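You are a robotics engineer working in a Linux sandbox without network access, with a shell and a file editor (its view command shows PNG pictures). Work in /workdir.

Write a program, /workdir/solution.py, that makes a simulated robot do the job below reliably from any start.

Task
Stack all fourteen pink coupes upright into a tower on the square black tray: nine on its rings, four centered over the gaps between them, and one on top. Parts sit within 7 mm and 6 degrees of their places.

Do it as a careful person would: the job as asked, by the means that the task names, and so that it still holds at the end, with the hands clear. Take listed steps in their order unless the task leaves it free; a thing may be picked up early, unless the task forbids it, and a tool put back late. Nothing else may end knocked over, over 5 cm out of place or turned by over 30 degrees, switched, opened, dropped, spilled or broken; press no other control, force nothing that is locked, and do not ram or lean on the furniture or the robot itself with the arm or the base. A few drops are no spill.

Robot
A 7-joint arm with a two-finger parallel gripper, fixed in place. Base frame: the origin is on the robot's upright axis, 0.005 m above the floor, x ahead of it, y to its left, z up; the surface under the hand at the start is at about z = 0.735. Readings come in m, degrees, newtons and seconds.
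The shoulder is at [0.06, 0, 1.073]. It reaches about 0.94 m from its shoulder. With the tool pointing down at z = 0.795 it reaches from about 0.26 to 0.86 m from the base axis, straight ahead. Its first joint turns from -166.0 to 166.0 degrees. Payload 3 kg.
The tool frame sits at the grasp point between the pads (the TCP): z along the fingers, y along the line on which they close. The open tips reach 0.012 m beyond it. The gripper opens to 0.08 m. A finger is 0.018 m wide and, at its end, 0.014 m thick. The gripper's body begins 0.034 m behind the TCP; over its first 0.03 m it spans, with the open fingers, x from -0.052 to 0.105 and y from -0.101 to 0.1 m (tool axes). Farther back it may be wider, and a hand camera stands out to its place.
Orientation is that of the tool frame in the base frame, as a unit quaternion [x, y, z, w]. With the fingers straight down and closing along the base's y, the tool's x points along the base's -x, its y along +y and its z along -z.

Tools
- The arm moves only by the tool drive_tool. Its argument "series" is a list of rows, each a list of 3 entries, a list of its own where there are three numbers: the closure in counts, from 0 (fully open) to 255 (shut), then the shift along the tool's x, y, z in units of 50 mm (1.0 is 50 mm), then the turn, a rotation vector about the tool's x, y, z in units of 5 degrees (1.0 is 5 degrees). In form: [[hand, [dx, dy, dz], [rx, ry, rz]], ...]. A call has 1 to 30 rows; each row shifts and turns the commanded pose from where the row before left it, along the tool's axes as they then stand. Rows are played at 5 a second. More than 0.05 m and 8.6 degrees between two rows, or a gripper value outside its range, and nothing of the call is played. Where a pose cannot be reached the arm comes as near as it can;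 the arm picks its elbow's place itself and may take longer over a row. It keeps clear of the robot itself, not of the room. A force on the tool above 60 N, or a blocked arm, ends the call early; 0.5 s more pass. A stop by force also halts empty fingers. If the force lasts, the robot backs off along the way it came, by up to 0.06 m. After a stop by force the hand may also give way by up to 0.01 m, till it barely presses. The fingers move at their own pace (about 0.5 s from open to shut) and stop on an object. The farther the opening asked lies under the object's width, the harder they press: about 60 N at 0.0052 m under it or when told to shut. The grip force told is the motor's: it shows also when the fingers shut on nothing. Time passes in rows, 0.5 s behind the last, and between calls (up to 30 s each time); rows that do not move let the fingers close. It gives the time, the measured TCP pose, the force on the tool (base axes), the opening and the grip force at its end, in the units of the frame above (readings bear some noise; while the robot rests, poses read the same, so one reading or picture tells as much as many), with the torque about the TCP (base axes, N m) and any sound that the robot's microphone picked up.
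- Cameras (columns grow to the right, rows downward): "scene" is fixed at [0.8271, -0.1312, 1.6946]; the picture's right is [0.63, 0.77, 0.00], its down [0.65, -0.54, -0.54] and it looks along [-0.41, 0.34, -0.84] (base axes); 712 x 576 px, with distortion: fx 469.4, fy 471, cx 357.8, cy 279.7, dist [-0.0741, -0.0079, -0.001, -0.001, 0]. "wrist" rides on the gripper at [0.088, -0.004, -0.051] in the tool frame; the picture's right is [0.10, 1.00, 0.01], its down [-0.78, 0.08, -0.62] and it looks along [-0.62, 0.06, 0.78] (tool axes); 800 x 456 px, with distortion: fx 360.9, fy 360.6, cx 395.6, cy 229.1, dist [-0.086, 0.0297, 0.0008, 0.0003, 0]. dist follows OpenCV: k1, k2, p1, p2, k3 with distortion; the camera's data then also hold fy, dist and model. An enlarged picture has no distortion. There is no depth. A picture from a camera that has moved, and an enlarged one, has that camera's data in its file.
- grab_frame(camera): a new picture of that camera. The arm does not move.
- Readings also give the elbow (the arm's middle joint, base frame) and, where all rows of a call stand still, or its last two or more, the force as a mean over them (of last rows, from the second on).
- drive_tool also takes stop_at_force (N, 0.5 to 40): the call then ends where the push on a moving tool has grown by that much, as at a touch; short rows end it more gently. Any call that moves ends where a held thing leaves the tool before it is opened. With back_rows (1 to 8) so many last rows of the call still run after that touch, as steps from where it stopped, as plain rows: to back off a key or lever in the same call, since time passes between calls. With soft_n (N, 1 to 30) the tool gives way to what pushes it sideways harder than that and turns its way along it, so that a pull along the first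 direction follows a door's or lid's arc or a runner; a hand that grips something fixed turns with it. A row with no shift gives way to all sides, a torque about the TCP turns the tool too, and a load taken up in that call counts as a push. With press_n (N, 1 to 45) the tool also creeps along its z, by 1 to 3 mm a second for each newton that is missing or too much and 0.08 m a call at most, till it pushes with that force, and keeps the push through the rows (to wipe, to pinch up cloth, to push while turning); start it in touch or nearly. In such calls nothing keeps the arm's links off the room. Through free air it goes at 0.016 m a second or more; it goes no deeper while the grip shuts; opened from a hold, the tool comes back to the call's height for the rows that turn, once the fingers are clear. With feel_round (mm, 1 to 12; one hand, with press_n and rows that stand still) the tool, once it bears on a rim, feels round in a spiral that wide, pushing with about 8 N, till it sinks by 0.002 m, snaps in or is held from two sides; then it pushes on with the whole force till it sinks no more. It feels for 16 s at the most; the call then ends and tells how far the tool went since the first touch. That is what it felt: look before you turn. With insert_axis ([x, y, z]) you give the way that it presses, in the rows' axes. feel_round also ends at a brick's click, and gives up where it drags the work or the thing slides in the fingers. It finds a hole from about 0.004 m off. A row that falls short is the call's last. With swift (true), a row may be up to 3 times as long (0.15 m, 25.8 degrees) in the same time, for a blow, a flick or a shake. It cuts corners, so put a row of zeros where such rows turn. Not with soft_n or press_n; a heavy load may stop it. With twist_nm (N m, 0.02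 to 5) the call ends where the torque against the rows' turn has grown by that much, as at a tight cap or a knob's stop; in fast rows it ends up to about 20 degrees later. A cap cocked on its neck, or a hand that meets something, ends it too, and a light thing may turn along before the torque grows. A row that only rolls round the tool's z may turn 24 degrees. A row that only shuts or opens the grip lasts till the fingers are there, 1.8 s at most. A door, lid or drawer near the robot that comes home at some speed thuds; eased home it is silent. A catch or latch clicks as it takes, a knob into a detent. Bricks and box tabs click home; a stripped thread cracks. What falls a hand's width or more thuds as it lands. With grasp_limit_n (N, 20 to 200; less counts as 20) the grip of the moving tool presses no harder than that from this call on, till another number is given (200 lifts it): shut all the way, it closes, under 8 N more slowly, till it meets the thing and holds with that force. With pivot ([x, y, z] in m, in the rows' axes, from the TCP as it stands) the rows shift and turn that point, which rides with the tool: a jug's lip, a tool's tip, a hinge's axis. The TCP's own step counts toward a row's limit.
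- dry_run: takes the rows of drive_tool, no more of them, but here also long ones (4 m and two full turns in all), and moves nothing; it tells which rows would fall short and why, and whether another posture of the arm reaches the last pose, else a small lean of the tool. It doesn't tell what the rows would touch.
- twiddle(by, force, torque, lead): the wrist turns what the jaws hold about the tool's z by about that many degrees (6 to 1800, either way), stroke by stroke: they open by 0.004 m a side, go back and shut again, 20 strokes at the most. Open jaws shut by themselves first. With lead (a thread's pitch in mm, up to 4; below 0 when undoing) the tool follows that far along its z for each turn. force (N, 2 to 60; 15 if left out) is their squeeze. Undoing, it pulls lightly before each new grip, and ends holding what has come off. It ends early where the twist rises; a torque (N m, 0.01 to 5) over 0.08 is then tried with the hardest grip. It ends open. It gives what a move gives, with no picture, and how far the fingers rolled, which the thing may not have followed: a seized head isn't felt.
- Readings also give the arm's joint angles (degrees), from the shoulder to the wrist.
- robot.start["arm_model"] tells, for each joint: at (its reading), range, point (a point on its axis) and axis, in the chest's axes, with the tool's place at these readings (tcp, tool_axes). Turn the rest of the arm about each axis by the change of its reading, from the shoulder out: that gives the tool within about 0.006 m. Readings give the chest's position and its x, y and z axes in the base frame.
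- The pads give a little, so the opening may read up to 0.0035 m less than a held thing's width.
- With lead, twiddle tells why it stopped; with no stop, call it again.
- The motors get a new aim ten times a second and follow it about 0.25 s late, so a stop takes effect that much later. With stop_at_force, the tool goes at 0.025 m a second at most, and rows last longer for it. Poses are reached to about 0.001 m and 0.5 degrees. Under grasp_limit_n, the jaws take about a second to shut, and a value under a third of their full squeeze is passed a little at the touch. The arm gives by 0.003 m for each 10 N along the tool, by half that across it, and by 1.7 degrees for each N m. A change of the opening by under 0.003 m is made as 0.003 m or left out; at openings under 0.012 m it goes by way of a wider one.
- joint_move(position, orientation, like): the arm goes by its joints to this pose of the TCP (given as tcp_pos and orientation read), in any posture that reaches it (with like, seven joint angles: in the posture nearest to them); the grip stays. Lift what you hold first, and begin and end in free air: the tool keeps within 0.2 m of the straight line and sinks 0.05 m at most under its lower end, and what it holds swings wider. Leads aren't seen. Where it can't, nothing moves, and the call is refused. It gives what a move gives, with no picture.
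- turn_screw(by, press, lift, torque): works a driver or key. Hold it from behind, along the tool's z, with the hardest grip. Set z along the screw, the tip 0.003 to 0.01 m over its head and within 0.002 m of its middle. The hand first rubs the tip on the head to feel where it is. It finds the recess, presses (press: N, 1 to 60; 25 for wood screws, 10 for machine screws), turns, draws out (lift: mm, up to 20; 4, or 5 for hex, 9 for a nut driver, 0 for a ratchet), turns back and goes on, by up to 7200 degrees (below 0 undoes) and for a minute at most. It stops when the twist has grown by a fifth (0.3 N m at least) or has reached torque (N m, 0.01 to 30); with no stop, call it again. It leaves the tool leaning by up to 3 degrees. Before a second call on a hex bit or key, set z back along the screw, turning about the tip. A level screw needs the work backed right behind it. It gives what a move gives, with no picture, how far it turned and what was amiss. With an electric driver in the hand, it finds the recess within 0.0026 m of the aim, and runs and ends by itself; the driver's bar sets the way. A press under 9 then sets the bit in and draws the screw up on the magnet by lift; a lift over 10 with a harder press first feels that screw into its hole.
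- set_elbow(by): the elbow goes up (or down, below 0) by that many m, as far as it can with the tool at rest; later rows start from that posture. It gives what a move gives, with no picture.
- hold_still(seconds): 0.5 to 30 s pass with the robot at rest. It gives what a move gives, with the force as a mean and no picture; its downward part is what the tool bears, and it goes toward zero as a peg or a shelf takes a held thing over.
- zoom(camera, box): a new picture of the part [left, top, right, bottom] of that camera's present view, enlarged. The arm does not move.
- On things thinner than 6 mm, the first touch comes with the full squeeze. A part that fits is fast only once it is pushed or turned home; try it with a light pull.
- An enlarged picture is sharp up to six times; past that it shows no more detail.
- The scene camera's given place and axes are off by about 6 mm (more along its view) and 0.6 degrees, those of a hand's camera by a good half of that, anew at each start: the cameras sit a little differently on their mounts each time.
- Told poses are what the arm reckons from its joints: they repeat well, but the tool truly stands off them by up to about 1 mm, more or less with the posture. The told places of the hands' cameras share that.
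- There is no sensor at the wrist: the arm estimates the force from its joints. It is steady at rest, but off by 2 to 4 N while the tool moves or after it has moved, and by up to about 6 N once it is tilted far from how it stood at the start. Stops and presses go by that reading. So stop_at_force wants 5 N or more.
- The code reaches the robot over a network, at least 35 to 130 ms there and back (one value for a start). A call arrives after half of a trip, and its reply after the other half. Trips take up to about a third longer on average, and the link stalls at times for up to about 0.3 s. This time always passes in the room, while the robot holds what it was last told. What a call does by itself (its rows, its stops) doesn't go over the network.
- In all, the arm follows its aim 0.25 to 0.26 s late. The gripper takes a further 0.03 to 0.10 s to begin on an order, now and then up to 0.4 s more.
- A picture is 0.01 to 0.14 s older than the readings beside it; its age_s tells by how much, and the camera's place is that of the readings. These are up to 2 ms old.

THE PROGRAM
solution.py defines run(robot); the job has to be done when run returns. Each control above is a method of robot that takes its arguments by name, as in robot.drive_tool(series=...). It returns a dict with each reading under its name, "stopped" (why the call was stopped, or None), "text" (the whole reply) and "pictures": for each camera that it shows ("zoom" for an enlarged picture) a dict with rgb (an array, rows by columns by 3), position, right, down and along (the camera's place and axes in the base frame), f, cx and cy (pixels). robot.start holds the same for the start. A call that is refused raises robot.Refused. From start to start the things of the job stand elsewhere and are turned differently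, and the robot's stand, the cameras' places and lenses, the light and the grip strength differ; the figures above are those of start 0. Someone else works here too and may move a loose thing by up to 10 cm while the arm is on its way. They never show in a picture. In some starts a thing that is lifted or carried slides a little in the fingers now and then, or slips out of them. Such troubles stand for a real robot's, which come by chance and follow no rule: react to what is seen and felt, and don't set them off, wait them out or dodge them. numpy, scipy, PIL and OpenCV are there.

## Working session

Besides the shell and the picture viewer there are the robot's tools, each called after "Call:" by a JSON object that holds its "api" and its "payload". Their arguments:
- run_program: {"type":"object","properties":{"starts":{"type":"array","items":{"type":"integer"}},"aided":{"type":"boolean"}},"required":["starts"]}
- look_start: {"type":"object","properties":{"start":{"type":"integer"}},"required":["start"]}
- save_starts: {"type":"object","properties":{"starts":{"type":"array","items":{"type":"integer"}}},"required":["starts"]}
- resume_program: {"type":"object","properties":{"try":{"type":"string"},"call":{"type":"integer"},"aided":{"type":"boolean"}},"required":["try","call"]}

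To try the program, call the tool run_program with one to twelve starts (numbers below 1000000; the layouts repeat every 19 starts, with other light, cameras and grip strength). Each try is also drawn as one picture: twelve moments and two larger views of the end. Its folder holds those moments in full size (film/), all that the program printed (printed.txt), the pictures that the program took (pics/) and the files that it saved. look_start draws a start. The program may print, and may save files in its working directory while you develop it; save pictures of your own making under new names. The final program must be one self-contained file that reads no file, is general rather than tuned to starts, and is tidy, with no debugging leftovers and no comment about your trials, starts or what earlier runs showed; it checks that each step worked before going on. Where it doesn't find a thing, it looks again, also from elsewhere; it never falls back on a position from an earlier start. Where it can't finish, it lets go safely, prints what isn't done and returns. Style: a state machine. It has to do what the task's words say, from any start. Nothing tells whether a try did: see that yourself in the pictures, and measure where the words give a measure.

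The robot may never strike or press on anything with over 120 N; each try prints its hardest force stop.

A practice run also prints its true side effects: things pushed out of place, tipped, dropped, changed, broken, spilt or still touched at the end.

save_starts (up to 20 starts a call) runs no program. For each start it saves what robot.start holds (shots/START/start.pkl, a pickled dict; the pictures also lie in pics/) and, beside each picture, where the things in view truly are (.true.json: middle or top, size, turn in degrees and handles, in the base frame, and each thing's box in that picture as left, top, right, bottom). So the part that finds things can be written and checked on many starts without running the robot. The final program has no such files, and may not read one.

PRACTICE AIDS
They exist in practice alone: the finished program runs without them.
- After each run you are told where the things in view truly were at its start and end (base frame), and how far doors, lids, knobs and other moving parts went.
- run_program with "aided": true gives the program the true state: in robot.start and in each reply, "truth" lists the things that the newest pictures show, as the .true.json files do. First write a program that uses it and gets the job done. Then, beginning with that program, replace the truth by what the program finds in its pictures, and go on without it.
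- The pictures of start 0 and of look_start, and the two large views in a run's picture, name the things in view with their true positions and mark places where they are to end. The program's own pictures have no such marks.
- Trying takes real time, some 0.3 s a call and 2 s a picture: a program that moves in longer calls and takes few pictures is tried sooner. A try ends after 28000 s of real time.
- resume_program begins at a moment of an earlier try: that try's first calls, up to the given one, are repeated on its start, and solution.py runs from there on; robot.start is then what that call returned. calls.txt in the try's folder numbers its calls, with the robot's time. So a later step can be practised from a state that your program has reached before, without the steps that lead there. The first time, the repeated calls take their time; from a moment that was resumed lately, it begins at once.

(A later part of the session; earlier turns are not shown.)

View /workdir/dev/m3.png

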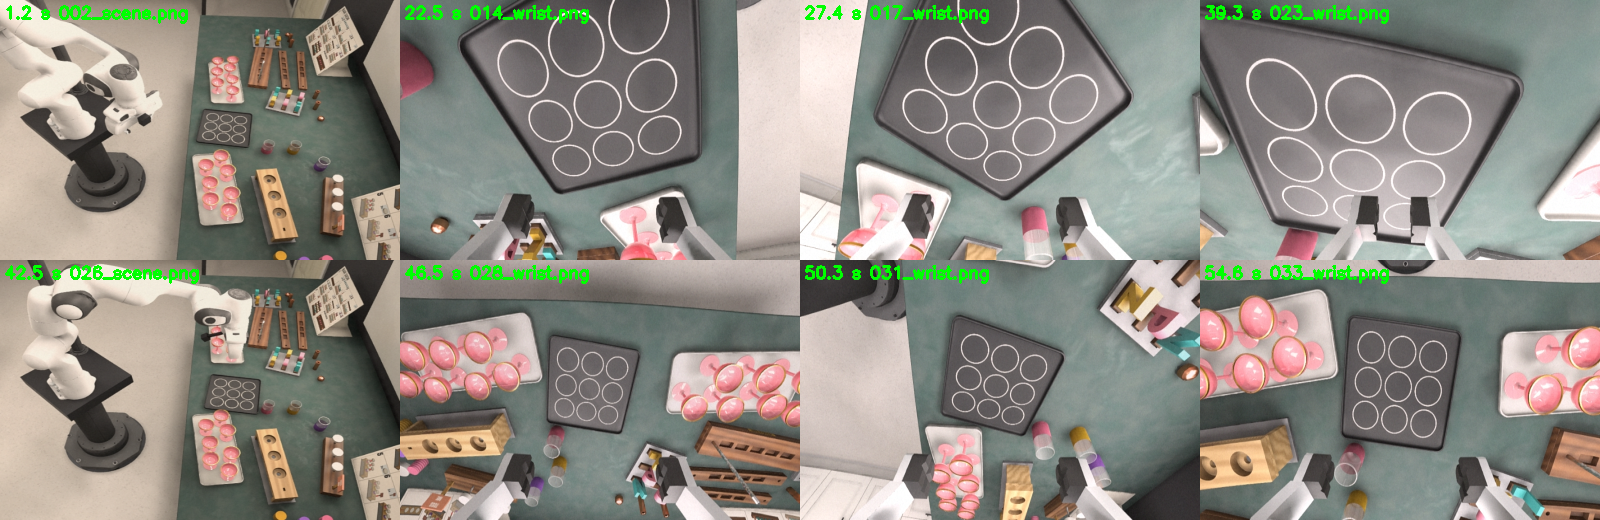

